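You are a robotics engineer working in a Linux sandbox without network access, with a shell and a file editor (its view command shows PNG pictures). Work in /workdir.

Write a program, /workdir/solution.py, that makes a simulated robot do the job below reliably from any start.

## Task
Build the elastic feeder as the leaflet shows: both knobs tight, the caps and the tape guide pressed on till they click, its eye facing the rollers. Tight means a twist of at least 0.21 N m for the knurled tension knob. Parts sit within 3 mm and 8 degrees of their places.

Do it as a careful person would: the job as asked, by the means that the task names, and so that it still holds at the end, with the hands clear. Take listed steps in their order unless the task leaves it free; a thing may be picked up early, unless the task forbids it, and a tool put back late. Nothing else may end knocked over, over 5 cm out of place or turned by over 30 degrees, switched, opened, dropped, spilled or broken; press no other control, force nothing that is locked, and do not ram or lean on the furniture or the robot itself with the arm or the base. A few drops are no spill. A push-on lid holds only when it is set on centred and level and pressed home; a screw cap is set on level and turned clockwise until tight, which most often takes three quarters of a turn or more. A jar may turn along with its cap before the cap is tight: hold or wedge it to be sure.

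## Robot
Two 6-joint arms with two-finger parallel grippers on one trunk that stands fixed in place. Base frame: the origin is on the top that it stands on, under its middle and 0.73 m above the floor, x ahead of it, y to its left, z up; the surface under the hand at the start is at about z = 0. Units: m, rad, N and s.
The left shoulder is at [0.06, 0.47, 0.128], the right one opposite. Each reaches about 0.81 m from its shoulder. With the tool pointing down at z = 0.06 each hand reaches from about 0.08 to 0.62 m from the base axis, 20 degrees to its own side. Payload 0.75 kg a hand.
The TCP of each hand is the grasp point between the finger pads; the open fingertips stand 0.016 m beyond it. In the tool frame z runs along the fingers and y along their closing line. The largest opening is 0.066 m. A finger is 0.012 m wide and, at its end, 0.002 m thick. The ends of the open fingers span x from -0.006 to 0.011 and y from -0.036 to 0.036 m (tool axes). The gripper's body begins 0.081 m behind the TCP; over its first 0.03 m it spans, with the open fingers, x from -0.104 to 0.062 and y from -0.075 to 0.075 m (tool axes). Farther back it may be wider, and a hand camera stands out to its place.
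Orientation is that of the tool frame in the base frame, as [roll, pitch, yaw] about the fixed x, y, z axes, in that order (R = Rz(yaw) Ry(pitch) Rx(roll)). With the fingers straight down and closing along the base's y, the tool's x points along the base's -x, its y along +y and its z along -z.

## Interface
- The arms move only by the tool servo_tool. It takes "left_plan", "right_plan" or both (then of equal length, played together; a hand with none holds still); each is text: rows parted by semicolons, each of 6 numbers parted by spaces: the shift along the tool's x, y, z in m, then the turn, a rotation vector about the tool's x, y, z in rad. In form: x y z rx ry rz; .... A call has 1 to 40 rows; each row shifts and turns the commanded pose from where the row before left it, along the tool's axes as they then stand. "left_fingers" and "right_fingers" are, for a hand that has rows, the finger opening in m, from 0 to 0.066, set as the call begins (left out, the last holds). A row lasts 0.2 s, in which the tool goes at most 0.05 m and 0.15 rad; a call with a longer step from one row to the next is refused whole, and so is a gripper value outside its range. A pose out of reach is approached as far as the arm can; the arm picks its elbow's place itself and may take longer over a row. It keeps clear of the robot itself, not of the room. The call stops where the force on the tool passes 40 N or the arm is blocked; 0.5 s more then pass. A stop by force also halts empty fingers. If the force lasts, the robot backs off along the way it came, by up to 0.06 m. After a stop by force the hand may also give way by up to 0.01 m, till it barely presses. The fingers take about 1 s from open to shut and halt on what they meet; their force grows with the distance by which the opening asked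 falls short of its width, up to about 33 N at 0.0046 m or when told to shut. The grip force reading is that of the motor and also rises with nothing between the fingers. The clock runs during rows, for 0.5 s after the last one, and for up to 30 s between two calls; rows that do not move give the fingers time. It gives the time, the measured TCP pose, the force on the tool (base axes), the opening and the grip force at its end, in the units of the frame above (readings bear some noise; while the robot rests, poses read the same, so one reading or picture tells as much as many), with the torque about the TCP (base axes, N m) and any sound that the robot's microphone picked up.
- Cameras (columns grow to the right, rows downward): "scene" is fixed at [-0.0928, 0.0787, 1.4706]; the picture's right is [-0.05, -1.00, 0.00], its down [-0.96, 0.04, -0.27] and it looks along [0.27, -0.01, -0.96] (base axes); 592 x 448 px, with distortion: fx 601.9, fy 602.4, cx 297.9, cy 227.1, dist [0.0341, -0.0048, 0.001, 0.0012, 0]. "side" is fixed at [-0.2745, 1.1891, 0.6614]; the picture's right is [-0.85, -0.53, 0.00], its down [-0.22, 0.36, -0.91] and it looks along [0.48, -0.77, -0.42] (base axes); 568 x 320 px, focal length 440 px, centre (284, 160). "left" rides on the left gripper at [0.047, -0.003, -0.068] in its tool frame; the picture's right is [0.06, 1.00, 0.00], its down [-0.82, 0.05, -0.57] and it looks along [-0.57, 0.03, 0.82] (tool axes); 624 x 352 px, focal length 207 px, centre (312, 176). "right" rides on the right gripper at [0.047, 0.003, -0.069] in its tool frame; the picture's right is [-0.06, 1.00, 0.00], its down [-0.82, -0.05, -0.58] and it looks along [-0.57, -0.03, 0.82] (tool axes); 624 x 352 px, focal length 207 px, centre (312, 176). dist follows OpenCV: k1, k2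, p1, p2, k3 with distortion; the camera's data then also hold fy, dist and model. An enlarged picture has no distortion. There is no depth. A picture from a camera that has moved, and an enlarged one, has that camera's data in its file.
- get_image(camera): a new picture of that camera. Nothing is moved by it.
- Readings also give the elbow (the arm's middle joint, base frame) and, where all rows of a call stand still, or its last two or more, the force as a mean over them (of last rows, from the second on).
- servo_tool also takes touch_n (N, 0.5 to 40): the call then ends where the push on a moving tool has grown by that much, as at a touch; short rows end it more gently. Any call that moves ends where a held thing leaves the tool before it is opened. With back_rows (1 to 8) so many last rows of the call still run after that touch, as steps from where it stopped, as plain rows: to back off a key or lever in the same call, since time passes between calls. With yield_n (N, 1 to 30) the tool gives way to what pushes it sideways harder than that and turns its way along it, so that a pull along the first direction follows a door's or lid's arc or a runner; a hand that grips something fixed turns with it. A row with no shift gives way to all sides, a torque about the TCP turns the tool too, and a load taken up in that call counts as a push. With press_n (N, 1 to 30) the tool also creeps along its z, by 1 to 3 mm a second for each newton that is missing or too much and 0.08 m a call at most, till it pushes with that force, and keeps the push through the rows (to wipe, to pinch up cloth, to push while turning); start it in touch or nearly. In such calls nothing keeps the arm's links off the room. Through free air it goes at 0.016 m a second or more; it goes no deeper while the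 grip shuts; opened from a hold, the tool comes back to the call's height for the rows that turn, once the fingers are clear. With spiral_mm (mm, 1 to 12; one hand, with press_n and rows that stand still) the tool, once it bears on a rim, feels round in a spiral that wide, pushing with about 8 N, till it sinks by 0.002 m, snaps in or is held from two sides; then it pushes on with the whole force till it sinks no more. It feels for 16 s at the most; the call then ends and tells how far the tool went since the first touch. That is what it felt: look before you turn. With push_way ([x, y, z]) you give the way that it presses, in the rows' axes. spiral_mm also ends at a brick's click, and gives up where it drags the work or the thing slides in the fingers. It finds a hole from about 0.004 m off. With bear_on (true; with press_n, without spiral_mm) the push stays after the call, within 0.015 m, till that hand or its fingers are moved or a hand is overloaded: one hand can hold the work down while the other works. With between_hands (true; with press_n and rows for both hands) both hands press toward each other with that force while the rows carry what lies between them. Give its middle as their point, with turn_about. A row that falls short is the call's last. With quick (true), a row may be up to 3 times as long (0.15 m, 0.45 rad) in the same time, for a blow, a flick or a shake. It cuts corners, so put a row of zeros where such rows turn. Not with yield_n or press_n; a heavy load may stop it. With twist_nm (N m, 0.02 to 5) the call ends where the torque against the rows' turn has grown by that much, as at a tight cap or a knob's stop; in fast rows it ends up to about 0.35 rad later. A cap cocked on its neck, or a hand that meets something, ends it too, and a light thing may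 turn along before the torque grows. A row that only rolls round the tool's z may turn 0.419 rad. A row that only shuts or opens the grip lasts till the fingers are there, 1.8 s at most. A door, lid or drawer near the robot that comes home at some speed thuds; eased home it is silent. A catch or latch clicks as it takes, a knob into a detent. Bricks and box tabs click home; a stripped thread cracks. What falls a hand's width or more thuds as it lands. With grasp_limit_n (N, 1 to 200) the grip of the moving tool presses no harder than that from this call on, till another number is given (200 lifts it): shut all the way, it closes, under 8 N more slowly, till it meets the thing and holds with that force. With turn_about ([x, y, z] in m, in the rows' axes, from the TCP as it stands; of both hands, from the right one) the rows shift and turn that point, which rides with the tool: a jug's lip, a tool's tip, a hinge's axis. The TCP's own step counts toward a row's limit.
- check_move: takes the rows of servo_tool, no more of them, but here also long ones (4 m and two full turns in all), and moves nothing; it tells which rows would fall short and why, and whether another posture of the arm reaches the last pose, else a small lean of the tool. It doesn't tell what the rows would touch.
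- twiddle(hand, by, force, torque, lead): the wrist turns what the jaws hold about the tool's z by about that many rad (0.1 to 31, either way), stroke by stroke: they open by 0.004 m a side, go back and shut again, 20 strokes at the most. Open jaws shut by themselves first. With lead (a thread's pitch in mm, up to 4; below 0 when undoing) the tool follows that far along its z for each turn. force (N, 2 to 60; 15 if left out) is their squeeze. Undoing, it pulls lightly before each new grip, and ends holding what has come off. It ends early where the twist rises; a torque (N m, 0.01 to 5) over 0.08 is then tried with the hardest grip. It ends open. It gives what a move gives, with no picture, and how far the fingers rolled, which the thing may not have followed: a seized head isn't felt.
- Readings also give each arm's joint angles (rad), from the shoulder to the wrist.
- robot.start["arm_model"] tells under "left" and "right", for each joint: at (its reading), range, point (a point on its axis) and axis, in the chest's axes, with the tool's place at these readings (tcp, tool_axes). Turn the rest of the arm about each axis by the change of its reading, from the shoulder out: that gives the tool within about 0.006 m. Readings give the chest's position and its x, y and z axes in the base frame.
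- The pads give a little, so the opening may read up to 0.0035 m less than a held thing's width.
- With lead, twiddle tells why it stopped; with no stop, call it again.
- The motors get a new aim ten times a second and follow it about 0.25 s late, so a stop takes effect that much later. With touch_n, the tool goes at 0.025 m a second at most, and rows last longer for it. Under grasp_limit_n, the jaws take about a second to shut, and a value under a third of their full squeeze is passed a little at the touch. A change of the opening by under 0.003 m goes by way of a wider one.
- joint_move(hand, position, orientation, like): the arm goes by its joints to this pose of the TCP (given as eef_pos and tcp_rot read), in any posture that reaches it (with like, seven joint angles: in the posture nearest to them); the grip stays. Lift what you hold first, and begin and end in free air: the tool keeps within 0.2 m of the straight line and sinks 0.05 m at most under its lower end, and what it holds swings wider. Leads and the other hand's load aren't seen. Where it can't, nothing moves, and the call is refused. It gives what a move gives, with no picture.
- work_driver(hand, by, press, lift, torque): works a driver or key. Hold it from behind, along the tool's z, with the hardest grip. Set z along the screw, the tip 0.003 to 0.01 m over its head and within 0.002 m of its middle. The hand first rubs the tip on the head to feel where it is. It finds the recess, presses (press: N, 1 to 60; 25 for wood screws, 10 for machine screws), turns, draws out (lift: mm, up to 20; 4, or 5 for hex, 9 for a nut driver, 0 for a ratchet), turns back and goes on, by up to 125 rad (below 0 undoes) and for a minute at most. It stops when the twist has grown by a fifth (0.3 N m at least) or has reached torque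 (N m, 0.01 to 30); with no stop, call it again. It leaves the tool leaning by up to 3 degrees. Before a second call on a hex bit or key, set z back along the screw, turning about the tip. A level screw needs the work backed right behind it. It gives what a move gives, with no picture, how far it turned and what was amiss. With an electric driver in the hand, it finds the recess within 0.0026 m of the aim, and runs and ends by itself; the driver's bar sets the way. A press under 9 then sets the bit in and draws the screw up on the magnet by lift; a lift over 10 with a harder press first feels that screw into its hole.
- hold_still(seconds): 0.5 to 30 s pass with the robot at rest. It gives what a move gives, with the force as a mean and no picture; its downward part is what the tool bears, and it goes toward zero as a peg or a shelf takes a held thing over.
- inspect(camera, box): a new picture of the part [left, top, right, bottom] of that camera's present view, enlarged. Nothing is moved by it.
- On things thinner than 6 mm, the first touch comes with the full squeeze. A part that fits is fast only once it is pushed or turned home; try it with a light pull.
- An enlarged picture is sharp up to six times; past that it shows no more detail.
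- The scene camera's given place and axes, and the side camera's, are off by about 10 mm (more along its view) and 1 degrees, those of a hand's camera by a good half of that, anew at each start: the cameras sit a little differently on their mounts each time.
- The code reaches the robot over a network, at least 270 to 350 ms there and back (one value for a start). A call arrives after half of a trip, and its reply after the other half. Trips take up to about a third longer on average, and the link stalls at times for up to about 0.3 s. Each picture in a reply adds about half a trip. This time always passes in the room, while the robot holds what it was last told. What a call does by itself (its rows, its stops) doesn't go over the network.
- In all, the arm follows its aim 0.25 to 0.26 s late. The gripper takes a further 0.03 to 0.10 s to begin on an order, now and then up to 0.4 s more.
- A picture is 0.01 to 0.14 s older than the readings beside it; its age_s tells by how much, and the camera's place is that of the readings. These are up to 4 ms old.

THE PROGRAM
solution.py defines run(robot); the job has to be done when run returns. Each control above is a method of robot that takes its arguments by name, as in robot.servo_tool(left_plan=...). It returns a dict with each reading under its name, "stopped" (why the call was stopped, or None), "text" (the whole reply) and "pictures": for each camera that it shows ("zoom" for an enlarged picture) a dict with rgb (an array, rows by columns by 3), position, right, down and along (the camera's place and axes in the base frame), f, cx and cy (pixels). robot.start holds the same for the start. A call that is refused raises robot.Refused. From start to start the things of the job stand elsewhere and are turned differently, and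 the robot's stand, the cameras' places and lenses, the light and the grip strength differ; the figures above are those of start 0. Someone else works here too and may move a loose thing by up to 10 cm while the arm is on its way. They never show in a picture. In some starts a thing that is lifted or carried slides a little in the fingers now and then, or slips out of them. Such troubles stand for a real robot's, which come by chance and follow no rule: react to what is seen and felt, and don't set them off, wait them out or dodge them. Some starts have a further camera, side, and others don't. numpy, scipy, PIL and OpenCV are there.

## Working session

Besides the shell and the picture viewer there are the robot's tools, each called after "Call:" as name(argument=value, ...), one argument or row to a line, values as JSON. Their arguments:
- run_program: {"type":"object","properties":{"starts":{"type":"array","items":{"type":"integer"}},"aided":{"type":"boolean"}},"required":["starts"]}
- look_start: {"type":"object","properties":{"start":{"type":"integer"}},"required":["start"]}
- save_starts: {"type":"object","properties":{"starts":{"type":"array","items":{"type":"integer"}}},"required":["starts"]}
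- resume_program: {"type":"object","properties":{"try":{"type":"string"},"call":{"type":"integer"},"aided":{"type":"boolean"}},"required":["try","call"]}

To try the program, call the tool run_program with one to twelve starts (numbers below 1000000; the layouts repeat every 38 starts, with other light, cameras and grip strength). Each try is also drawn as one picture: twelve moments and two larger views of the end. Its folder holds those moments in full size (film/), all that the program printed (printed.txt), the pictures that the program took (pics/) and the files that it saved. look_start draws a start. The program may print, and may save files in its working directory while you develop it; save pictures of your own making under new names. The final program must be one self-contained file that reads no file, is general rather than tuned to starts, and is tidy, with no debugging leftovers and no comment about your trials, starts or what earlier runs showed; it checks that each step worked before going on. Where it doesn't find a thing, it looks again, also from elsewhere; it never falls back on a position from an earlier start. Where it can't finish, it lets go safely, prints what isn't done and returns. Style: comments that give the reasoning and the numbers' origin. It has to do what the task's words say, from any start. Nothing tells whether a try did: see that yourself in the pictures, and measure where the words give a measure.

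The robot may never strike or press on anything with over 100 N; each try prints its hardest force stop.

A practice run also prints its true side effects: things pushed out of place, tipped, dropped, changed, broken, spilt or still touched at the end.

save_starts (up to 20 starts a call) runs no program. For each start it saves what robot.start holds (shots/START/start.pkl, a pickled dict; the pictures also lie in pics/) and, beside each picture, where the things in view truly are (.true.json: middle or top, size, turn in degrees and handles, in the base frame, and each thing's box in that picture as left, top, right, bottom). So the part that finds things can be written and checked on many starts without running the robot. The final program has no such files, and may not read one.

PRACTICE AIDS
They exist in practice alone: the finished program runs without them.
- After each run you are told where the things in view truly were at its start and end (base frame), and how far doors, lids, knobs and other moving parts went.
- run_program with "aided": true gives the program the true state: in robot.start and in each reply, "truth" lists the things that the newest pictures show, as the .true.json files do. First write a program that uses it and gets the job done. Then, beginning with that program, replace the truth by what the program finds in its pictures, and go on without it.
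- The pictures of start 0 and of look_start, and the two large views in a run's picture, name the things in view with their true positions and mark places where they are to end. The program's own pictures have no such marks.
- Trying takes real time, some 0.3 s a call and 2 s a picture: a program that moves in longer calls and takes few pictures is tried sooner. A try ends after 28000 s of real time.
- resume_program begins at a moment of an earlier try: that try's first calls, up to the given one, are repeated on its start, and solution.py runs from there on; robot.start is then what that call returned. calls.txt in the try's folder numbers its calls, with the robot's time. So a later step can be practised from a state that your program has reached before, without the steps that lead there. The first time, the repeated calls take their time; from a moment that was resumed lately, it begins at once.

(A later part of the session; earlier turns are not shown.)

```bash
cd /workdir; cat src/a_geom.py src/c_arm.py
```

```text
import re
from itertools import chain

import cv2
import numpy as np
from scipy.spatial.transform import Rotation

MM = 0.001
DEG = np.pi / 180
UP = np.array([0.0, 0.0, 1.0])


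# ---------------------------------------------------------------- frames (4 x 4 matrices)

def frame(position=(0, 0, 0), turn=None):
    T = np.eye(4)
    T[:3, 3] = position
    if turn is not None:
        T[:3, :3] = turn
    return T


def turn_by(vector):
    return cv2.Rodrigues(np.asarray(vector, float))[0]


def turn_of(R):
    return Rotation.from_matrix(R[:3, :3]).as_rotvec()


def about_y(angle):
    c, s = np.cos(angle), np.sin(angle)
    return np.array([[c, 0, s], [0, 1, 0], [-s, 0, c]])


def about_z(angle):
    c, s = np.cos(angle), np.sin(angle)
    return np.array([[c, -s, 0], [s, c, 0], [0, 0, 1]])


def small(six):
    """The frame that is shifted by six[:3] and turned by the vector six[3:]."""
    return frame(six[:3], turn_by(six[3:]))


def six_of(T):
    return np.r_[T[:3, 3], turn_of(T)]


def inverse(T):
    return frame(-T[:3, :3].T @ T[:3, 3], T[:3, :3].T)


def apply(T, points):
    return np.asarray(points) @ T[:3, :3].T + T[:3, 3]


def shifted(T, by):
    return frame(T[:3, 3] + by, T[:3, :3])


def on_table(x, y, yaw):
    return frame((x, y, 0), about_z(yaw))


def unit(v):
    return v / (np.linalg.norm(v, axis=-1, keepdims=True) + 1e-12)


def wrap(angle):
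    return (angle + np.pi) % (2 * np.pi) - np.pi


def heading(v):
    return np.arctan2(v[1], v[0])


def slope(function, x, step=1e-5):
    """Jacobian by differences."""
    y = function(x)
    return np.array([(function(x + d) - y) / step for d in np.eye(len(x)) * step]).T


# ---------------------------------------------------------------- the arms' geometry

# Link sizes as robot.start["arm_model"] gives them. The joints, in order: waist, shoulder, elbow,
# forearm roll, wrist bend, wrist roll.
SHOULDER = {"left": np.array([0.06, 0.47, 0.128]), "right": np.array([0.06, -0.47, 0.128])}
UPPER_ARM = np.array([0.06, 0.0, 0.3])
FOREARM, HAND = 0.3, 0.1997
# The joints' ranges less a margin for the readings' offsets; the elbow stays 0.2 rad short of straight.
JOINT_LOW = np.array([-2.9, -1.6, 0.40, -1.2, 0.35, -2.85])
JOINT_HIGH = np.array([2.9, 1.14, 2.95, 1.2, 2.10, 2.85])


def forward(side, q):
    R = about_z(q[0]) @ about_y(q[1])
    elbow = SHOULDER[side] + R @ UPPER_ARM
    R = R @ about_y(q[2])
    wrist = elbow + R[:, 2] * FOREARM
    R = R @ about_z(q[3]) @ about_y(q[4]) @ about_z(q[5])
    return frame(wrist + R[:, 2] * HAND, R)


def joints_for(side, T):
    """Elbow-up joint angles; for a pose out of reach, those of the stretched arm."""
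    wrist = T[:3, 3] - T[:3, 2] * HAND - SHOULDER[side]
    upper, lean = np.linalg.norm(UPPER_ARM), np.arctan2(UPPER_ARM[0], UPPER_ARM[2])
    bend = np.arccos(np.clip((wrist @ wrist - upper ** 2 - FOREARM ** 2) / (2 * upper * FOREARM), -1, 1))
    rise = np.arctan2(np.hypot(*wrist[:2]), wrist[2]) - np.arctan2(FOREARM * np.sin(bend), upper + FOREARM * np.cos(bend))
    M = (about_z(heading(wrist)) @ about_y(rise + bend)).T @ T[:3, :3]
    return np.array([heading(wrist), rise - lean, bend + lean, np.arctan2(M[1, 2], M[0, 2]),
                     np.arccos(np.clip(M[2, 2], -1, 1)), np.arctan2(M[2, 1], -M[2, 0])])


def pointing_down(position, yaw, tilt=0.0):
    """A tool pose: the hand camera looks toward yaw, and the fingers lean that way by tilt."""
    return frame(position, about_z(yaw) @ about_y(np.pi - tilt))


# ---------------------------------------------------------------- pictures

# Colours as ranges of log(red / green), log(blue / green) and log(green), each less that of the wood in
# the same camera: that takes the light and the camera's colour cast out.
ANY = (-9, 9)
COLOURS = {"red": ((0.3, 9), (0.0, 9), ANY), "orange": ((0.17, 9), (-9, -0.1), ANY), "blue": ((-9, -0.3), (0.58, 9), ANY),
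           "yellow": ((-9, 0.1), (-9, -0.35), ANY), "green": ((-9, -0.27), (0.05, 0.32), (-0.9, 9)),
           "card": ((-0.15, -0.04), (0.02, 0.18), (-0.45, 0.45)), "black": ((-0.34, -0.1), (0.2, 0.55), (-9, -0.35)),
           "metal": ((-0.34, -0.13), (0.22, 0.52), (-0.5, 9)), "white": ((-0.34, -0.13), (0.2, 0.52), (-0.4, 9)),
           "wood": ((-0.09, 0.15), (-0.3, 0.13), (-1.0, 0.5)), "not wood": (ANY, (0.13, 9), (-0.9, 9))}


class Picture:
    """A picture with its lens and the pose that its camera is believed to have."""

    def __init__(self, data):
        self.rgb = data["rgb"].astype(np.float32)
        self.focal = np.array([data["f"], data.get("fy", data["f"])])
        # The lens data count from the picture's corner, arrays from the first pixel's middle.
        self.centre = np.array([data["cx"], data["cy"]]) - 0.5
        self.distortion = data.get("dist")
        u, _, v = np.linalg.svd(np.array([data["right"], data["down"], data["along"]]).T)
        self.pose = frame(data["position"], u @ v)
        self.size = np.array(self.rgb.shape[1::-1])
        self.layers = {}

    def wood_colour(self):
        """The log colour of the table top, or None if little of it is in view."""
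        local = apply(inverse(self.pose), np.mgrid[0.06:0.6:0.008, -0.6:0.6:0.008, 0:1].reshape(3, -1).T)
        at = self.pixels(local)
        colour = np.log(self.sample(at[None])[0] + 5)[self.shows(at) & (local[:, 2] > 0.02)]
        wood = colour[(colour[:, 0] - colour[:, 2] > 0.35) & (colour[:, 0] > colour[:, 1]) & (colour[:, 1] > 3.9)]
        return np.median(wood, 0) if len(wood) > 300 else None

    def balance(self, wood):
        red, green, blue = np.moveaxis(np.log(cv2.GaussianBlur(self.rgb, (0, 0), 0.7) + 5) - wood, -1, 0)
        self.tint = np.dstack([red - green, blue - green, green]).astype(np.float32)

    def likeness(self, colour):
        """For each pixel, 0 to 1: how well it falls in the colour's ranges."""
        if colour not in self.layers:
            low, high = np.array(COLOURS[colour], np.float32).T
            inside = np.minimum(self.tint - low, high - self.tint) / np.float32([0.04, 0.05, 0.15])
            self.layers[colour] = np.clip(inside.min(-1) + 0.5, 0, 1)
        return self.layers[colour]

    def smoothed(self, blur):
        blur = round(blur * 4) / 4
        if blur not in self.layers:
            # The root evens out the contrast between bright and shaded places.
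            self.layers[blur] = cv2.GaussianBlur(np.sqrt(self.rgb), (0, 0), blur)
        return self.layers[blur]

    def changes(self, blur):
        """The products (xx, xy, yy) of the colour's slopes, scaled so that a step gives its height at any blur."""
        key = "changes", round(blur * 4) / 4
        if key not in self.layers:
            x, y = (cv2.Sobel(self.smoothed(blur), -1, *order) * (key[1] * 2.5 / 8) for order in ((1, 0), (0, 1)))
            self.layers[key] = np.dstack([(x * x).sum(-1), (x * y).sum(-1), (y * y).sum(-1)])
        return self.layers[key]

    def pixels(self, local):
        """Where points given in the camera's own frame appear."""
        xy = local[..., :2] / np.maximum(local[..., 2:], 1e-3)
        if self.distortion is not None:
            k1, k2, p1, p2 = self.distortion[:4]
            x, y = xy[..., 0], xy[..., 1]
            r2 = np.minimum(x * x + y * y, 2.0)
            radial = 1 + k1 * r2 + k2 * r2 * r2
            xy = np.stack([x * radial + 2 * p1 * x * y + p2 * (r2 + 2 * x * x),
                           y * radial + 2 * p2 * x * y + p1 * (r2 + 2 * y * y)], -1)
        return xy * self.focal + self.centre

    def project(self, points):
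        return self.pixels(apply(inverse(self.pose), points))

    def shows(self, pixels, margin=0):
        return ((pixels >= margin) & (pixels <= self.size - 1 - margin)).all(-1)

    def sample(self, pixels, image=None):
        image = self.rgb if image is None else image
        where = np.clip(pixels, -9, 9999).astype(np.float32)
        return cv2.remap(image, where[..., 0], where[..., 1], cv2.INTER_LINEAR, borderMode=cv2.BORDER_CONSTANT)


def edge_normals(picture, pose, points, along, outward):
    """Pixels of an outline's points, and the outline's outward normals in the picture."""
    at = picture.pixels(apply(pose, points))
    tangent = unit(picture.pixels(apply(pose, points + along * 1e-4)) - at)
    normal = tangent[:, ::-1] * [1, -1]
    side = ((picture.pixels(apply(pose, points + outward * 1e-4)) - at) * normal).sum(1)
    return at, normal * np.where(side < 0, -1, 1)[:, None]


def fit_outline(picture, pose, points, found, normal, spread, prior_pose, prior_weight):
    """Moves pose (thing in camera) so that points lie on the edges found; stray edges count little.

    prior_weight is the inverse covariance of a step small(six) from prior_pose, in the thing's frame.
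    Returns the pose, the edges' own information matrix and what is left of each edge's miss in pixels.
    """
    def miss(six):
        return ((picture.pixels(apply(pose @ small(six), points)) - found) * normal).sum(1)

    for round_ in range(5):
        J, left = slope(miss, np.zeros(6)), miss(np.zeros(6))
        scale = max(spread, np.median(abs(left)) * 2) if round_ < 3 else spread
        weight = 1 / (1 + (left / scale) ** 2) ** 2 / spread ** 2
        # Neighbouring edge points err alike, so several of them count as one.
        information = J.T @ (J * weight[:, None]) / 2
        pull = J.T @ (left * weight) / 2 + prior_weight @ six_of(inverse(prior_pose) @ pose)
        pose = pose @ small(-np.linalg.solve(information + prior_weight, pull))
    return pose, information, miss(np.zeros(6))


# ---------------------------------------------------------------- self-calibration

# Each joint's gear has about this much play, which no calibration removes.
PLAY = np.array([0.12, 0.06, 0.06, 0.12, 0.12, 0.13]) * DEG


class Calibration:
    """A Kalman filter over both arms' joint offsets, both hand cameras' mounts and the base's place.

    The readings are off by degrees, but by a steady angle in each joint, and every look at the base
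    tells where the camera truly is.
    """
    START = {"left": 0, "right": 12}

    def __init__(self):
        arm = np.r_[np.array([1.5, 1.2, 1.2, 4, 2.5, 3]) * DEG, [7 * MM] * 3, [0.6 * DEG] * 3]
        self.x = np.zeros(27)
        self.covariance = np.diag(np.r_[arm, arm, 1, 1, 1] ** 2)
        self.given_mount = {}

    def offsets(self, side, x=None):
        return (self.x if x is None else x)[self.START[side]:][:6]

    def mount(self, side, x=None):
        return self.given_mount[side] @ small((self.x if x is None else x)[self.START[side] + 6:][:6])

    def camera(self, side, q, x=None):
        return forward(side, q + self.offsets(side, x)) @ self.mount(side, x)

    @property
    def base(self):
        return on_table(*self.x[24:])

    def place_base(self, place, spread):
        """Forgets where the base was and takes it to be at place (x, y, yaw), give or take spread."""
        self.x[24:] = place
        self.covariance[24:], self.covariance[:, 24:] = 0, 0
        self.loosen_base(spread)

    def loosen_base(self, spread):
        self.covariance[24:, 24:] += np.diag(np.array([spread, spread, spread / BASE_HALF[0]]) ** 2)

    def expect_base(self, side, q):
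        """The base's pose in this camera, its slope against the state, and the covariance from play."""
        def pose(x, play=0):
            return inverse(self.camera(side, q + play, x)) @ on_table(*x[24:])

        guess = pose(self.x)
        H = slope(lambda x: six_of(inverse(guess) @ pose(x)), self.x)
        G = H[:, self.START[side]:][:, :6] * PLAY
        return guess, H, G @ G.T + np.diag([0.1 * MM] * 3 + [0.02 * DEG] * 3) ** 2

    def update(self, miss, H, noise):
        gain = self.covariance @ H.T @ np.linalg.inv(H @ self.covariance @ H.T + noise)
        self.x = self.x + gain @ miss
        self.covariance = self.covariance - gain @ H @ self.covariance
        self.covariance = (self.covariance + self.covariance.T) / 2

    def see_base(self, side, q, picture, reach):
        """Learns from a picture of the base; returns where this camera sees it, or None."""
        guess, H, play = self.expect_base(side, q)
        expected = H @ self.covariance @ H.T + play
        fit = fit_base(picture, guess, expected + np.diag([2 * MM, 2 * MM, 0, 0, 0, 0.5 * DEG]) ** 2, reach)
        if fit is None:
            return None
        pose, information, prior = fit
        # The fit leans on the guess; taking that pull out again leaves what the picture alone says.
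        alone = np.linalg.inv(information + prior * 1e-3)
        step = six_of(inverse(guess) @ pose)
        miss = step + alone @ prior @ step
        surprise = miss @ np.linalg.solve(expected + alone, miss)
        if surprise > 25:
            # Far more than chance gives for six numbers: the base, which is loose, has moved.
            self.loosen_base(5 * MM)
        self.update(miss, H, alone + play)
        #D dbg('base', side, 'surprise %.1f' % surprise, (self.x[24:] * [1e3, 1e3, 1 / DEG]).round(1), (six_of(inverse(self.base) @ picture.pose @ pose) / np.repeat([MM, DEG], 3)).round(1))
        return pose


# ---------------------------------------------------------------- moving an arm

def friction_lag(q, direction):
    """How far each joint's reading stays from its command after a move in the given directions (+1, -1).

    The shoulder's and elbow's friction grows with the weight that they hold up, and they sag.
    """
    elbow_arm = FOREARM * np.sin(q[1] + q[2])
    shoulder_arm = 0.306 * np.sin(q[1] + 0.2) + elbow_arm
    rising = np.array([-0.0024, 0.005, 0.0, -0.002, -0.002, -0.0037])
    falling = np.array([0.0024, 0.008 + 0.078 * shoulder_arm, 0.042 * elbow_arm, 0.002, 0.002, 0.0037])
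    return np.where(direction > 0, rising, falling)


# A joint is only turned back for more than this, since crossing its friction costs some accuracy.
WORTH_TURNING = np.array([1, 3, 2, 0.3, 0.3, 0.3]) / 1000
# The joints' stiffness in N m per rad, from pressing on the base and on a tight knob.
STIFFNESS = np.array([61, 320, 280, 111, 53, 15])


class Arm:
    """Moves one arm in true poses: it allows for the readings' offsets and for the joints' friction.

    aim: the joint readings wanted. command: the robot's commanded pose, which the rows shift.
    trim: what this arm has been found to need on top of that (outward, sideways, up, roll).
    """

    def __init__(self, robot, side, calibration):
        self.robot, self.side, self.calibration = robot, side, calibration
        # The arm model holds the start pose without the readings' noise.
        model = robot.start["arm_model"][side]
        start = frame(SHOULDER[side] + np.subtract(model["tcp"], model["point"][1]), np.transpose(model["tool_axes"]))
        self.zeros = joints_for(side, start) - self.counted(model["at"])
        self.lens = Picture(robot.start["pictures"][side])
        calibration.given_mount[side] = inverse(start) @ self.lens.pose
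        self.sounds, self.woods = [], []
        self.direction, self.trim = np.ones(6), np.zeros(4)
        self.take(robot.start)
        self.lose_track()
        # What the hand holds, and the tool's pose in that part's frame.
        self.load, self.grip = None, None

    def counted(self, angles):
        """The third reading stands for no joint, and the left arm counts its waist and rolls the other way."""
        return np.delete(angles, 2) * ([-1, 1, 1, -1, 1, -1] if self.side == "left" else 1)

    def take(self, reply):
        self.reply, self.width = reply, reply[self.side + "_grip_width"]
        read = frame(reply[self.side + "_eef_pos"], Rotation.from_euler("xyz", reply[self.side + "_tcp_rot"]).as_matrix())
        # Pose and joints are about equally noisy, 0.3 mm at the hand.
        self.q = (joints_for(self.side, read) + self.counted(reply[self.side + "_joint angles"]) + self.zeros) / 2
        self.sounds += re.findall("snap|pop", str(reply.get("heard")))
        self.hitch = reply.get("stopped") or "out of reach" in reply["text"] and "a pose was out of reach"

    def lose_track(self):
        """After a hitch the robot commands about the measured pose, but may have backed off by a centimetre."""
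        self.aim = self.farthest = self.q
        self.command, self.lost, self.landed = self.command_for(self.q), True, False

    @property
    def pose(self):
        return forward(self.side, self.q + self.calibration.offsets(self.side))

    @property
    def aimed_pose(self):
        return forward(self.side, self.aim + self.calibration.offsets(self.side))

    @property
    def twist(self):
        """The torque about the tool's z, which is the wrist motor's own and has little friction in it."""
        return abs(forward(self.side, self.q)[:3, 2] @ self.reply[self.side + "_torque"])

    def readings_at(self, pose):
        return joints_for(self.side, pose) - self.calibration.offsets(self.side)

    def reaches(self, pose):
        q = self.readings_at(pose)
        return bool((q > JOINT_LOW).all() and (q < JOINT_HIGH).all())

    def command_for(self, aim):
        """The pose to command so that the joints come to rest at these readings."""
        command = forward(self.side, aim - friction_lag(aim, self.direction) + np.r_[np.zeros(5), self.trim[3]])
        return shifted(command, about_z(aim[0]) @ self.trim[:3])

    def path_through(self, poses, step, start=None):
        """Joint readings along straight lines through the poses; the wrist rolls the way that its range allows."""
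        path, offsets = [self.aim if start is None else start], self.calibration.offsets(self.side)
        for pose in poses:
            first, last = path[-1], self.readings_at(pose)
            origin = forward(self.side, first + offsets)[:3, 3]
            count = int(max(np.linalg.norm(pose[:3, 3] - origin) / step, abs(last - first).max() / 0.11)) + 1
            for share in np.arange(1, count + 1) / count:
                between = forward(self.side, first + (last - first) * share + offsets)
                between[:3, 3] = origin + (pose[:3, 3] - origin) * share
                path.append(np.clip(self.readings_at(between), JOINT_LOW - 0.04, JOINT_HIGH + 0.04))
        return path[1:]

    def follow(self, path, fingers=None, rest=0, **options):
        """Plays a path of joint readings, each commanded ahead by its friction."""
        rows, self.landed = [], False
        for self.aim in path:
            onward = (self.aim - self.farthest) * self.direction
            self.farthest = np.where((onward > 0) | (onward < -WORTH_TURNING), self.aim, self.farthest)
            self.direction = np.where(onward < -WORTH_TURNING, -self.direction, self.direction)
            rows += self.rows_to(self.command_for(self.aim))
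        self.play(rows + [np.zeros(6)] * rest, fingers, **options)

    def rows_to(self, command):
        step = six_of(inverse(self.command) @ command)
        count = int(max(np.linalg.norm(step[:3]) / 0.049, np.linalg.norm(step[3:]) / 0.149)) + 1
        if abs(step[:5]).max() < 2e-5:
            # A row that only rolls may be longer.
            step[:5], count = 0, int(abs(step[5]) / 0.41) + 1
        self.command = command
        return [np.r_[turn_by(step[3:] * k / count).T @ step[:3], step[3:]] / count for k in range(count)]

    def play(self, rows, fingers=None, **options):
        if fingers is not None:
            options[self.side + "_fingers"] = float(np.clip(fingers, 0, 0.066))
        for first in range(0, len(rows), 40):
            plan = "; ".join(" ".join("%.6f" % v for v in row) for row in rows[first:first + 40])
            self.take(self.robot.servo_tool(**{self.side + "_plan": plan}, **options))
            #D note_move(self, self.reply, rows, options)
            if self.hitch:
                return self.lose_track()

    def go(self, pose, step=0.03, **options):
        self.follow(self.path_through([pose], step), **options)

    def set_fingers(self, opening):
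        """Opens or shuts on the spot; five still rows give the fingers their second."""
        self.play([np.zeros(6)] * 5, opening)

    def push(self, force):
        """Leans on what is under the hand. Each joint aims past by its share, so no force goes sideways."""
        lever = slope(lambda q: forward(self.side, q + self.calibration.offsets(self.side))[2, 3:], self.aim)[0]
        rows = [self.rows_to(self.command_for(self.aim - share * force * lever / STIFFNESS)) for share in (0.6, 0.8, 1)]
        self.play(sum(rows, []) + [np.zeros(6)] * 3)

    def ease(self):
        """Takes a push off by aiming at the height reached, with no joint turning back: that could pull."""
        self.farthest = self.readings_at(shifted(self.aimed_pose, UP * (self.pose - self.aimed_pose)[2, 3]))
        self.follow([self.farthest], rest=1)

    def miss(self, pose):
        """What the hand lacks to be at pose, in the trim's terms; it is taken at the foot of a held part."""
        point = inverse(self.grip)[:3, 3] if self.load else np.zeros(3)
        return np.r_[about_z(-self.aim[0]) @ (apply(pose, point) - apply(self.pose, point)), turn_of(inverse(self.pose) @ pose)[2]]

    def land(self, pose, way=(), fingers=None):
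        """Comes to pose from above and from one side, always alike: then the hand stops within 0.3 mm of where
        it stopped before, while small corrections on the spot get lost in the joints' friction and play."""
        above = shifted(pose, about_z(heading(pose[:3, 3] - SHOULDER[self.side])) @ [0, -4 * MM, 9 * MM])
        path = self.path_through([*way, above, above], 0.03)
        self.follow(path + self.path_through([pose], 3.4 * MM, path[-1]), fingers, rest=1)
        self.landed = not self.hitch
        # The shoulder sinks while it waits, so the height is learnt at once.
        self.trim[2] = np.clip(self.trim[2] + 0.8 * self.landed * self.miss(self.aimed_pose)[2], -0.012, 0.012)

    def settle(self, pose, within, tries):
        """Lands at pose, each time mending the last miss, until it is within that much; returns whether it moved."""
        for attempt in range(tries):
            outward, sideways, up, roll = self.miss(pose)
            # The roll counts as a length at the bridge's outer holes.
            if np.linalg.norm([outward, sideways, roll * 0.02]) < within and abs(up) < 2.5 * MM \
                    and np.linalg.norm(turn_of(inverse(self.pose) @ pose)) < 2 * DEG or attempt and self.hitch:
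                return attempt > 0
            self.trim = np.clip(self.trim + self.landed * self.miss(self.aimed_pose) * [0.9, 0.9, 0, 0.9], -0.02, 0.02)
            self.land(pose)
        return True

    def sink(self, pose):
        """Goes straight down to pose from a landing above it, and on if it stops short."""
        self.go(pose, step=0.006, rest=1)
        if not self.hitch and -6 * MM < self.miss(pose)[2] < -1 * MM:
            self.go(shifted(pose, UP * self.miss(pose)[2]), rest=1)

    def jump(self, pose):
        """Goes by the joints to pose. This also makes the robot's commanded pose known again."""
        self.aim = self.farthest = np.clip(self.readings_at(pose), JOINT_LOW, JOINT_HIGH)
        self.direction = np.where(self.aim > self.q, 1, -1)
        command = self.command_for(self.aim)
        self.take(self.robot.joint_move(hand=self.side, position=command[:3, 3].tolist(),
                                        orientation=Rotation.from_matrix(command[:3, :3]).as_euler("xyz").tolist(),
                                        like=np.insert(self.counted(np.insert(self.aim, 2, 0)), 2, 0).tolist()))
        self.command, self.lost, self.landed = command, False, False
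        if self.hitch:
            self.lose_track()

    def look(self, box=None):
        """A picture from this hand (box: a part of it, enlarged) with the camera's calibrated pose."""
        if box is None:
            reply = self.robot.get_image(camera=self.side)
        else:
            reply = self.robot.inspect(camera=self.side, box=[int(v) for v in box])
        picture = Picture(reply["pictures"][self.side if box is None else "zoom"])
        # The arm creeps on after a move, so the joints are taken from the picture's own pose.
        self.q = joints_for(self.side, picture.pose @ inverse(self.calibration.given_mount[self.side]))
        picture.pose = self.calibration.camera(self.side, self.q)
        wood = picture.wood_colour() if box is None else None
        if wood is not None:
            self.woods.append(wood)
        picture.balance(np.median(self.woods, 0) if self.woods else np.log(picture.rgb.mean((0, 1)) + 5))
        #D note_picture(picture, self)
        return picture

    def zoom_on(self, shape, pose, slack):
        """An enlarged picture of a shape at this pose, with slack round it."""
        camera = self.calibration.camera(self.side, self.q)
        local = apply(inverse(camera) @ pose, np.vstack([shape.foot, shape.foot + UP * shape.top]))
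        at, size = self.lens.pixels(local), self.lens.size
        low, high = at.min(0), at.max(0)
        # Pictures stay sharp up to six times.
        half = np.clip((((high - low) / 2 + slack * self.lens.focal / local[:, 2].mean()) / size).max(), 1 / 12, 1 / 2) * size
        middle = np.clip((low + high) / 2, half, size - half)
        return self.look(np.r_[middle - half, middle + half].round())


class Overview:
    """The fixed camera over the table; its given pose is corrected once the hands know where the base is."""

    def __init__(self, robot):
        self.robot, self.correction, self.wood = robot, np.eye(4), None

    def look(self, box=None):
        if box is None:
            picture = Picture(self.robot.get_image(camera="scene")["pictures"]["scene"])
            wood = picture.wood_colour()
            self.wood = np.log(picture.rgb.mean((0, 1)) + 5) if wood is None else wood
        else:
            picture = Picture(self.robot.inspect(camera="scene", box=[int(v) for v in box])["pictures"]["zoom"])
        picture.pose = self.correction @ picture.pose
        picture.balance(self.wood)
        #D note_picture(picture, None)
        return picture

    def tiles(self, whole, places):
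        """Enlarged pictures that cover these places; they overlap by more than a part's size."""
        at, size, overlap = whole.project(places), whole.size / 2.6, 30
        at = at[whole.shows(at)]
        if len(at):
            low, high = at.min(0), np.maximum(at.max(0), at.min(0) + size)
            counts = np.ceil((high - low - overlap) / (size - overlap) - 1e-6).astype(int)
            for x in np.linspace(low[0], high[0] - size[0], counts[0]):
                for y in np.linspace(low[1], high[1] - size[1], counts[1]):
                    corner = np.minimum([x, y], whole.size - size)
                    if ((at > corner + overlap / 2) & (at < corner + size - overlap / 2)).all(1).any():
                        yield self.look(np.r_[corner, corner + size])
```

```bash
cd /workdir; cat src/b_base.py src/d_shapes.py src/e_find.py
```

```text
# ---------------------------------------------------------------- the feeder base in a hand's picture

BASE_HALF = np.array([0.14, 0.065])
BASE_FOOT, BASE_TOP, BASE_BEVEL = 5 * MM, 13 * MM, 1.5 * MM  # the plate stands on feet


def limb(profile, eye_out, eye_up):
    """Which corner (out, up) of a cross-section is outermost for an eye above it: that one is its outline."""
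    out, up = np.array(profile).T
    widest = np.argmax((out - np.atleast_1d(eye_out)[:, None]) / np.maximum(eye_up - up, 1e-3), 1)
    return out[widest], up[widest]


def box_outline(half, foot, top, bevel, eye):
    """Points round a bevelled box's silhouette, with the edges' directions and their outward sides."""
    parts = []
    for axis in (0, 1):
        run = np.arange(2 * MM - half[1 - axis], half[1 - axis] - 1.5 * MM, 2 * MM)
        wide = half[axis]
        section = [(wide - bevel, foot), (wide, foot + bevel), (wide, top - bevel), (wide - bevel, top)]
        for sign in (-1, 1):
            out, up = limb(section, sign * eye[axis], eye[2])
            points, along, outward = np.zeros((3, len(run), 3))
            points[:, axis], points[:, 1 - axis], points[:, 2] = sign * out, run, up
            along[:, 1 - axis], outward[:, axis] = 1, sign
            parts.append((points, along, outward))
    return [np.vstack(column) for column in zip(*parts)]


def greenness(rgb):
    return (rgb[..., 1] - rgb[..., 0]) / (rgb.sum(-1) + 30)


def fit_base(picture, guess, covariance, reach):
    """The base's pose in the camera from the edges where green meets wood, sought within reach pixels.

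    Returns the pose, the edges' information matrix and that of the guess, or None.
    """
    tint, light = greenness(picture.rgb), picture.rgb.sum(-1)
    layers = np.dstack([(tint > 0.02) & (light > 70), (tint < -0.03) & (light > 130),
                        picture.rgb[..., 1] - picture.rgb[..., 0]]).astype(np.float32)
    pose, prior = guess, np.linalg.inv(covariance)
    for width in [w for w in (60, 30, 14) if w <= reach] + [6, 3, 3]:
        points, along, outward = box_outline(BASE_HALF, BASE_FOOT, BASE_TOP, BASE_BEVEL, inverse(pose)[:3, 3])
        at, normal = edge_normals(picture, pose, points, along, outward)
        steps = np.arange(-width - 4, width + 4.1, 0.5)
        green, wood, level = np.moveaxis(picture.sample(at[:, None] + normal[:, None] * steps[:, None], layers), -1, 0)
        k = np.arange(8, len(steps) - 8)
        clean = np.minimum.reduce([green[:, k - 4], green[:, k - 7], wood[:, k + 4], wood[:, k + 7]]) > 0.9
        best = k[np.argmax(np.where(clean, level[:, k - 1] - level[:, k + 1] - 0.05 * abs(steps[k]), -1e9), 1)]
        seen = clean.any(1) & (apply(pose, points)[:, 2] > 0.02)
        if seen.sum() < 30:
            return None
        # The share of green in the pixels across the edge places it to a fraction of a pixel.
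        across = np.take_along_axis(level, best[:, None] + np.arange(-5, 6), 1)[seen]
        share = (across - across[:, -1:]) / (across[:, :1] - across[:, -1:])
        offset = steps[best[seen] - 5] + (share.sum(1) - 0.5) * 0.5
        pose, information, miss = fit_outline(picture, pose, points[seen], at[seen] + normal[seen] * offset[:, None],
                                              normal[seen], max(0.25, width / 10), guess, prior)
    if (abs(miss) < 0.5).sum() < max(30, 0.6 * len(miss)):
        return None
    return pose, information, prior


# ---------------------------------------------------------------- the parts' shapes

def ring(radius, height, count=48, at=(0, 0)):
    """Points round a level circle, with its directions and its outward sides."""
    angle = np.arange(count) * 2 * np.pi / count
    outward = np.stack([np.cos(angle), np.sin(angle), 0 * angle], 1)
    return outward * np.reshape(radius, (-1, 1)) + np.outer(height, UP) + [*at, 0], np.cross(UP, outward), outward


def line(start, end, outward, count):
    start, end = np.asarray(start, float), np.asarray(end, float)
    points = start + (end - start) * (np.arange(count)[:, None] + 0.5) / count
    return points, np.tile(unit(end - start), (count, 1)), np.tile(outward, (count, 1))


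def joined(edges):
    return [np.vstack(column) for column in zip(*edges)]


def upright_sides(profile, eye):
    """The two lines along which the eye sees past each longer upright stretch of a turned part's side."""
    edges = []
    for (radius, low), (_, high) in zip(profile, profile[1:]):
        for sign in (-1, 1) if high - low > 5 * MM and np.hypot(*eye[:2]) > 1.1 * radius else ():
            side = about_z(heading(eye) + sign * np.arccos(radius / np.hypot(*eye[:2])))[:, 0]
            edges.append(line(side * radius + UP * low, side * radius + UP * high, side, int((high - low) / (3 * MM))))
    return edges


class Round:
    """A turned part. Its frame is at the middle of its foot, z along its axis.

    profile: its corners (radius, height) in mm, from the foot up the side and in across the top to the bore or axis.
    """
    yaws = [0.0]

    def __init__(self, colour, profile):
        self.colour, self.profile = colour, np.array(profile) * MM
        self.radius, self.height = self.profile.max(0)
        self.top, self.hole, self.rim = self.height, self.profile[-1, 0], self.profile[np.argmax(self.profile[:, 1]), 0]
        self.face = joined([ring(self.hole + (self.rim - self.hole) * share, self.height, 12) for share in (0.35, 0.75)])[0]
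        self.bores, self.foot = np.array([[0, 0, self.height]]), ring(self.radius, 0, 24)[0]
        # The cross-section in cells of 0.1 mm, a little shrunk, tells which edges the part itself hides.
        section = np.zeros((800, 800), np.uint8)
        cv2.fillPoly(section, [np.round(np.vstack([self.profile, [self.hole, 0]]) / (0.1 * MM)).astype(np.int32)], 1)
        self.solid = cv2.erode(section, np.ones((3, 3), np.uint8)) > 0

    def covers(self, x, y, margin):
        return np.hypot(x, y) < self.radius + margin

    def unhidden(self, edges, eye):
        points = edges[0]
        rays = points[:, None] + unit(eye - points)[:, None] * np.geomspace(0.3 * MM, 0.06, 24)[:, None]
        cells = np.clip(np.array([rays[..., 2], np.hypot(rays[..., 0], rays[..., 1])]) / (0.1 * MM), 0, 799).round().astype(int)
        return [column[~self.solid[tuple(cells)].any(1)] for column in edges]

    def silhouette(self, eye):
        return joined([ring(*limb(self.profile, ring(1, 0)[2] @ eye, eye[2]))] + upright_sides(self.profile, eye))

    def outline(self, eye):
        """The edges that show from afar: the silhouette, the near rim of the top, and the bore."""
        rim = ring(self.rim, self.height)
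        edges = [self.silhouette(eye), [column[rim[2] @ eye > self.radius] for column in rim]]
        return joined(edges + ([ring(*self.profile[-1], 20)] if self.hole else []))

    def details(self, eye):
        """All the edges that show close up."""
        rings = [ring(radius, height, 48 if radius > 6 * MM else 24) for radius, height in self.profile if radius]
        return self.unhidden(joined(rings + upright_sides(self.profile, eye)), eye)


class Guide(Round):
    """The tape guide: a round body and, along its y, an eye of wire."""

    def __init__(self):
        super().__init__("yellow", [(9, 0), (9, 15.5), (9, 21.5), (7, 24.2), (0, 24.2)])
        self.top = 44.5 * MM
        # The wire hides the middle of the top, so the colour is taken at the shoulder.
        self.face = ring(7.5 * MM, 22 * MM, 16)[0]

    @staticmethod
    def wire(eye):
        edges = []
        for ends in (((0, -7, 42.6), (0, 7, 42.6)), ((0, -7, 25.2), (0, 7, 25.2)), ((0, 11, 29), (0, 11, 39)), ((0, -11, 29), (0, -11, 39))):
            points, along, _ = line(*np.array(ends) * MM, UP, 10)
            side = unit(np.cross(along, points - eye))
            edges += [(points + side * sign * 1.2 * MM, along, side * sign) for sign in (-1, 1)]
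        return joined(edges)


class Bridge:
    """The bar over the rollers; its holes lie along its y. Its sides mirror the table, so only its top is used."""
    colour, yaws = "metal", np.arange(0, 180, 6) * DEG
    half, height, top, hole, radius = np.array([11, 56]) * MM, 9 * MM, 9 * MM, 3.5 * MM, 11 * MM
    bores = np.array([(0, y, 9) for y in (-42, 0, 42)]) * MM
    face = np.array([(x, y, 9) for x in (-7, 7) for y in np.linspace(-52, 52, 12)]) * MM
    foot = np.array([(x, y, 0) for x in (-11, 0, 11) for y in np.linspace(-56, 56, 15)]) * MM

    def covers(self, x, y, margin):
        return (abs(x) < self.half[0] + margin) & (abs(y) < self.half[1] + margin)

    def silhouette(self, eye):
        x, y, z = *(self.half - 0.4 * MM), self.height - 0.2 * MM
        return joined([line((sign * x, 0.003 - y, z), (sign * x, y - 0.003, z), (sign, 0, 0), 28) for sign in (-1, 1)]
                      + [line((0.003 - x, sign * y, z), (x - 0.003, sign * y, z), (0, sign, 0), 10) for sign in (-1, 1)])

    def outline(self, eye):
        return joined([self.silhouette(eye)] + [ring(self.hole, self.height - 0.6 * MM, 20, bore[:2]) for bore in self.bores])

    details = outline


def washer(radius, height, hole, bevel=0.6):
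    return [(radius - bevel, 0), (radius, bevel), (radius, height - bevel), (radius - bevel, height),
            (hole + bevel, height), (hole, height - bevel)]


def reel(radius, height, hole, waist, flange):
    """A washer with a narrower waist between two flanges."""
    corners = washer(radius, height, hole)
    return corners[:2] + [(radius, flange), (waist, flange + 0.8), (waist, height - flange - 0.8), (radius, height - flange)] + corners[2:]


# Sizes as measured in enlarged pictures from the hands.
SHAPES = {
    "small roller": Round("white", reel(12, 30, 3.5, 10.8, 3)),
    "large roller": Round("orange", reel(16, 30, 3.5, 14.8, 3)),
    "bridge": Bridge(),
    "cap": Round("red", [(8, 0), (8, 13), (5, 17), (0, 17)]),
    "guide": Guide(),
    "pad": Round("red", washer(16, 8, 4.5)),
    "plate": Round("metal", washer(29, 9, 4.5)),
    "spool": Round("card", reel(27.5, 52, 4.5, 26, 2)),
    "collar": Round("blue", washer(13, 12, 4.5)),
    "knob": Round("black", [(14.9, 3.7), (14.55, 15), (4.4, 15)]),  # its narrow hub never shows from above
}


# ---------------------------------------------------------------- a shape in a picture

def seen_at(picture, poses, points):
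    """Pixels of the same points for many poses of their thing in the camera."""
    return picture.pixels(points @ poses[:, :3, :3].transpose(0, 2, 1) + poses[:, None, :3, 3])


def edge_match(picture, poses, edges, coarse):
    """For each pose, 0 to 1: how well these edges lie on changes of colour, give or take coarse."""
    points, _, outward = edges
    pixel = poses[0, 2, 3] / picture.focal[0]
    gap = max(0.6 * coarse, 1.1 * pixel)
    image = picture.smoothed(gap / pixel / 2)
    inner, outer = (seen_at(picture, poses, points + outward * sign * gap) for sign in (-1, 1))
    change = np.linalg.norm(picture.sample(outer, image) - picture.sample(inner, image), axis=-1)
    return (change / (change + 1.5) * picture.shows(inner, 1) * picture.shows(outer, 1)).mean(1)


def best_pose(picture, shape, guess, shifts, coarse):
    """Of the guess (thing in camera) with these shifts, the pose where outline and colours fit best, and its score."""
    poses = np.tile(guess, (len(shifts), 1, 1))
    poses[:, :3, 3] += shifts @ guess[:3, :3].T
    eye, colour = inverse(guess)[:3, 3], picture.likeness(shape.colour)
    points, _, outward = shape.silhouette(eye)
    score = edge_match(picture, poses, shape.outline(eye), coarse)
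    face = seen_at(picture, poses, shape.face)
    score += picture.sample(face, colour).mean(1)
    score -= picture.sample(seen_at(picture, poses, points + outward * 3.5 * MM), colour).mean(1) * (0.3 if shape.colour == "card" else 1)
    if shape.hole and shape.colour != "black":
        # A bore looks unlike the top round it.
        unlike = picture.sample(face, picture.tint).mean(1) - picture.sample(seen_at(picture, poses, shape.bores), picture.tint).mean(1)
        score -= (0.8 if shape.colour == "card" else 0.4) * np.clip(1 - np.linalg.norm(unlike, axis=1) / 0.35, 0, 1)
    return poses[np.argmax(score)], score.max() / 2


def steps_of(*spans):
    """All steps small(six) made of these six spans' values."""
    return np.stack(np.meshgrid(*spans, indexing="ij"), -1).reshape(-1, 6).astype(float)


def span(reach, step):
    return np.arange(-round(reach / step), round(reach / step) + 1) * step


def grid(reach, step, heights=(0,)):
    return steps_of(span(reach, step), span(reach, step), heights, 0, 0, 0)[:, :3]


def stepped(pose, steps):
    """The pose after each of many steps small(six)."""
    poses = np.tile(np.eye(4), (len(steps), 1, 1))
    poses[:, :3, 3], poses[:, :3, :3] = steps[:, :3], Rotation.from_rotvec(steps[:, 3:]).as_matrix()
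    return pose @ poses


def crispness(picture, poses, edges, blur):
    """For each pose, 0 to 1: how well these edges lie on changes of colour that run their way, give or take blur."""
    middle = poses[len(poses) // 2]
    changes = picture.changes(max(1.0, blur * picture.focal[0] / middle[2, 3]))
    x, y = edge_normals(picture, middle, *edges)[1].T
    at = seen_at(picture, poses, edges[0])
    xx, xy, yy = np.moveaxis(picture.sample(at, changes), -1, 0)
    across = np.maximum(xx * x * x + 2 * xy * x * y + yy * y * y, 0)
    change = np.maximum(np.sqrt(across) - 1.5 * np.sqrt(np.maximum(xx + yy - across, 0)), 0)
    return (change / (change + 0.4)).sum(1) / np.maximum(picture.shows(at).sum(1), 0.7 * len(x))


def fit_shape(picture, shape, expected, steps, spread, pivot=np.eye(4)):
    """The pose (thing in camera) near the expected one whose edges fit best, and its crispness.

    Poses are steps small(six) about pivot, a frame on the thing. The best few of the given steps are each refined
    by drawing others round them, again and again like the best of the last draw. A step beyond its likely spread
    costs a little score: one picture tells depth and lean poorly, so these stay unless the edges insist.
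    """
    def poses(six):
        return stepped(expected @ pivot, six) @ inverse(pivot)

    def merit(six, edges, blur):
        return crispness(picture, poses(six), edges, blur) - 0.015 * np.log1p((six / spread) ** 2).sum(1)

    random, fits, spread = np.random.default_rng(0), [], np.maximum(spread, 1e-6)
    scores = merit(steps, shape.details(inverse(expected)[:3, 3]), 0.6 * MM)
    while len(fits) < 3 and scores.max() > 0:
        first = steps[np.argmax(scores)]
        scores[np.linalg.norm((poses(steps) - poses(first[None]))[:, :2, 3], axis=1) < 1.6 * MM] = 0
        edges = shape.details(inverse(poses(first[None])[0])[:3, 3])
        best = first + random.normal(size=(25, 6)) * np.minimum(spread, [0.7 * MM] * 3 + [0.02] * 3)
        for blur in np.array([0.5, 0.5, 0.3, 0.3, 0.3, 0.15, 0.15, 0.15, 0.15]) * MM:
            draws = best.mean(0) + random.normal(size=(150, 25)) @ (best - best.mean(0)) / 4.5
            best = draws[np.argsort(-merit(draws, edges, blur))[:25]]
        step = best.mean(0)[None]
        fits.append((merit(step, edges, blur)[0], poses(step)[0], crispness(picture, poses(step), edges, blur)[0]))
    return max(fits, key=lambda fit: fit[0], default=(0, expected, 0.0))[1:]


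def turn_to_eye(picture, pose, span):
    """The guide's pose (in the camera), turned about its axis by at most span so that its y lies along the eye."""
    poses = np.array([pose @ frame(turn=about_z(yaw)) for yaw in np.arange(-span, span, 1.5 * DEG)])
    return poses[np.argmax([edge_match(picture, T[None], Guide.wire(inverse(T)[:3, 3]), 0.8 * MM)[0] for T in poses])]


def winding_shade(picture, pose):
    """How bright a spool's winding is (about -1.4 black, -0.25 white), or None where its flange hides it."""
    eye, shape = inverse(pose)[:3, 3], SHAPES["spool"]
    if np.hypot(*eye[:2]) < shape.radius + 0.1 * eye[2]:
        return None
    points = np.array([about_z(heading(eye) + a)[:, 0] * 26 * MM + UP * z for a in (-0.2, 0, 0.2) for z in (0.014, 0.02, 0.026)])
    at = seen_at(picture, pose[None], points)
    return float(np.median(picture.sample(at, picture.tint)[..., 2])) if picture.shows(at).all() else None


# ---------------------------------------------------------------- finding things

# Where things may lie, as (x, y) from and to, and the cell of a view from above.
AREA, CELL = np.array([[0.0, -0.72], [0.74, 0.72]]), 2.5 * MM


def around(position, reach):
    return np.array([position[:2] - reach, position[:2] + reach])


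def places_in(area, step):
    return np.stack(np.meshgrid(*[np.arange(a, b + step / 2, step) for a, b in area.T], [0.0]), -1).reshape(-1, 3)


def cells_shown(picture, area=AREA):
    """The grid of places on the table, within area, that covers this picture."""
    coarse = places_in(area, 0.02) + UP * 0.02
    local = apply(inverse(picture.pose), coarse)
    shown = coarse[picture.shows(picture.pixels(local), -20) & (local[:, 2] > 0.02)]
    if not len(shown):
        return None
    spans = [np.arange(a - 0.04, b + 0.04, CELL) for a, b in zip(shown.min(0)[:2], shown.max(0)[:2])]
    return np.stack(np.meshgrid(*spans, [0.0], indexing="ij"), -1)[:, :, 0]


def stands_out(layer, covers, yaws, reach):
    """For each cell: how much more of layer lies on a shape centred there than round it, and the best yaw."""
    x, y = np.mgrid[-reach:reach + 1, -reach:reach + 1] * CELL
    scores = []
    for yaw in yaws:
        u, v = x * np.cos(yaw) + y * np.sin(yaw), y * np.cos(yaw) - x * np.sin(yaw)
        inside, beside = covers(u, v, -1 * MM), covers(u, v, 8 * MM) & ~covers(u, v, 2.5 * MM)
        scores.append(cv2.filter2D(layer, -1, inside / inside.sum() - beside / beside.sum(), borderType=cv2.BORDER_CONSTANT))
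    return np.max(scores, 0), np.asarray(yaws)[np.argmax(scores, 0)]


def find_base(picture):
    """The base's place (x, y, yaw), as the green oblong of its size; its direction is still open."""
    cells = cells_shown(picture)
    layer = picture.sample(picture.project(cells + UP * BASE_TOP), picture.likeness("green"))
    score, yaw = stands_out(layer, lambda x, y, margin: (abs(x) < BASE_HALF[0] + margin) & (abs(y) < BASE_HALF[1] + margin),
                            np.arange(0, 180, 3) * DEG, 68)
    best = np.unravel_index(np.argmax(score), score.shape)
    return np.r_[cells[best][:2], yaw[best]] if score[best] > 0.45 else None


def lettering(picture, pose):
    """Above 0 if the base (pose in the camera) lies as thought, below if half a turn round: its name is at -x, -y."""
    points = np.array([(x, y, BASE_TOP / MM) for y in (-55, -53, -51, -45, -43, -41) for x in range(-130, -36, 2)]) * MM
    verdict = 0
    for sign in (1, -1):
        at = seen_at(picture, pose[None], points * [sign, sign, 1])
        name, beside = picture.sample(at, picture.tint)[0, :, 2].reshape(2, -1)
        clear = picture.shows(at).reshape(2, -1).all(0) & (picture.sample(at, picture.likeness("green")).reshape(2, -1)[1] > 0.5)
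        verdict += sign * np.clip(name - beside, -0.2, 0.5) @ clear / len(clear)
    return verdict


# The leaflet is an A3 card that leans back: how far its top is behind its lower edge, half its width, its height.
LEAFLET = np.array([0.153, 0.2125, 0.255])


def find_leaflet(pictures):
    """The frame at the middle of the leaflet's lower edge, from where card meets wood there and up its sides."""
    marks = [((0.03, across, 0.03), (-0.06, across, 0)) for across in np.linspace(-0.95, 0.95, 14)]
    marks += [((up, 0.97 * sign, up), (up, 1.04 * sign, up)) for up in np.linspace(0.03, 0.3, 6) for sign in (-1, 1)]
    card, beside = np.array(marks).transpose(1, 0, 2) * LEAFLET
    places = np.array([on_table(x, y, yaw) for x in np.arange(0.35, 0.7, 0.01) for y in np.arange(-0.36, 0.36, 0.01)
                       for yaw in np.arange(-6, 7, 3) * DEG])
    score = 0
    for picture in pictures:
        poses = inverse(picture.pose) @ places
        score += (picture.sample(seen_at(picture, poses, card), picture.likeness("not wood"))
                  * picture.sample(seen_at(picture, poses, beside), picture.likeness("wood"))).mean(1)
    return places[np.argmax(score)] if score.max() > 0.6 else None


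def find_parts(picture, kinds, level, area=AREA):
    """[(score, kind, pose)] for whatever looks like an upright part of these kinds; level(xy) is the height there."""
    cells, found = cells_shown(picture, area), []
    for kind in kinds if cells is not None else []:
        shape = SHAPES[kind]
        at = picture.project(cells + UP * shape.height)
        layer = picture.sample(at, picture.likeness(shape.colour))
        score, yaw = stands_out(layer, shape.covers, shape.yaws, 26 if kind == "bridge" else 15)
        if kind == "spool":
            # Card is nearly the colour of the wood; the dark bore in its middle marks a spool better.
            light = picture.sample(at, picture.tint)[..., 2].copy()
            bore = cv2.blur(light, (9, 9)) - cv2.GaussianBlur(light, (0, 0), 0.8)
            score = np.minimum(bore, 1) * (cv2.blur(layer, (15, 15)) > 0.4)
        peaks = np.argwhere((score == cv2.dilate(score, np.ones((5, 5)))) & (score > 0.25))
        for i, j in sorted(peaks, key=lambda peak: -score[tuple(peak)])[:6]:
            guess = inverse(picture.pose) @ frame(cells[i, j] + UP * level(cells[i, j]), about_z(yaw[i, j]))
            pose, quality = max((best_pose(picture, shape, guess @ frame(turn=about_z(turn)), grid(10 * MM, 2 * MM), 2 * MM)
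                                 for turn in (np.array([-3, 0, 3]) * DEG if kind == "bridge" else [0])), key=lambda fit: fit[1])
            pose, quality = best_pose(picture, shape, pose, grid(1.5 * MM, 0.75 * MM), 1.5 * MM)
            found.append((quality, kind, picture.pose @ pose))
    return found
```

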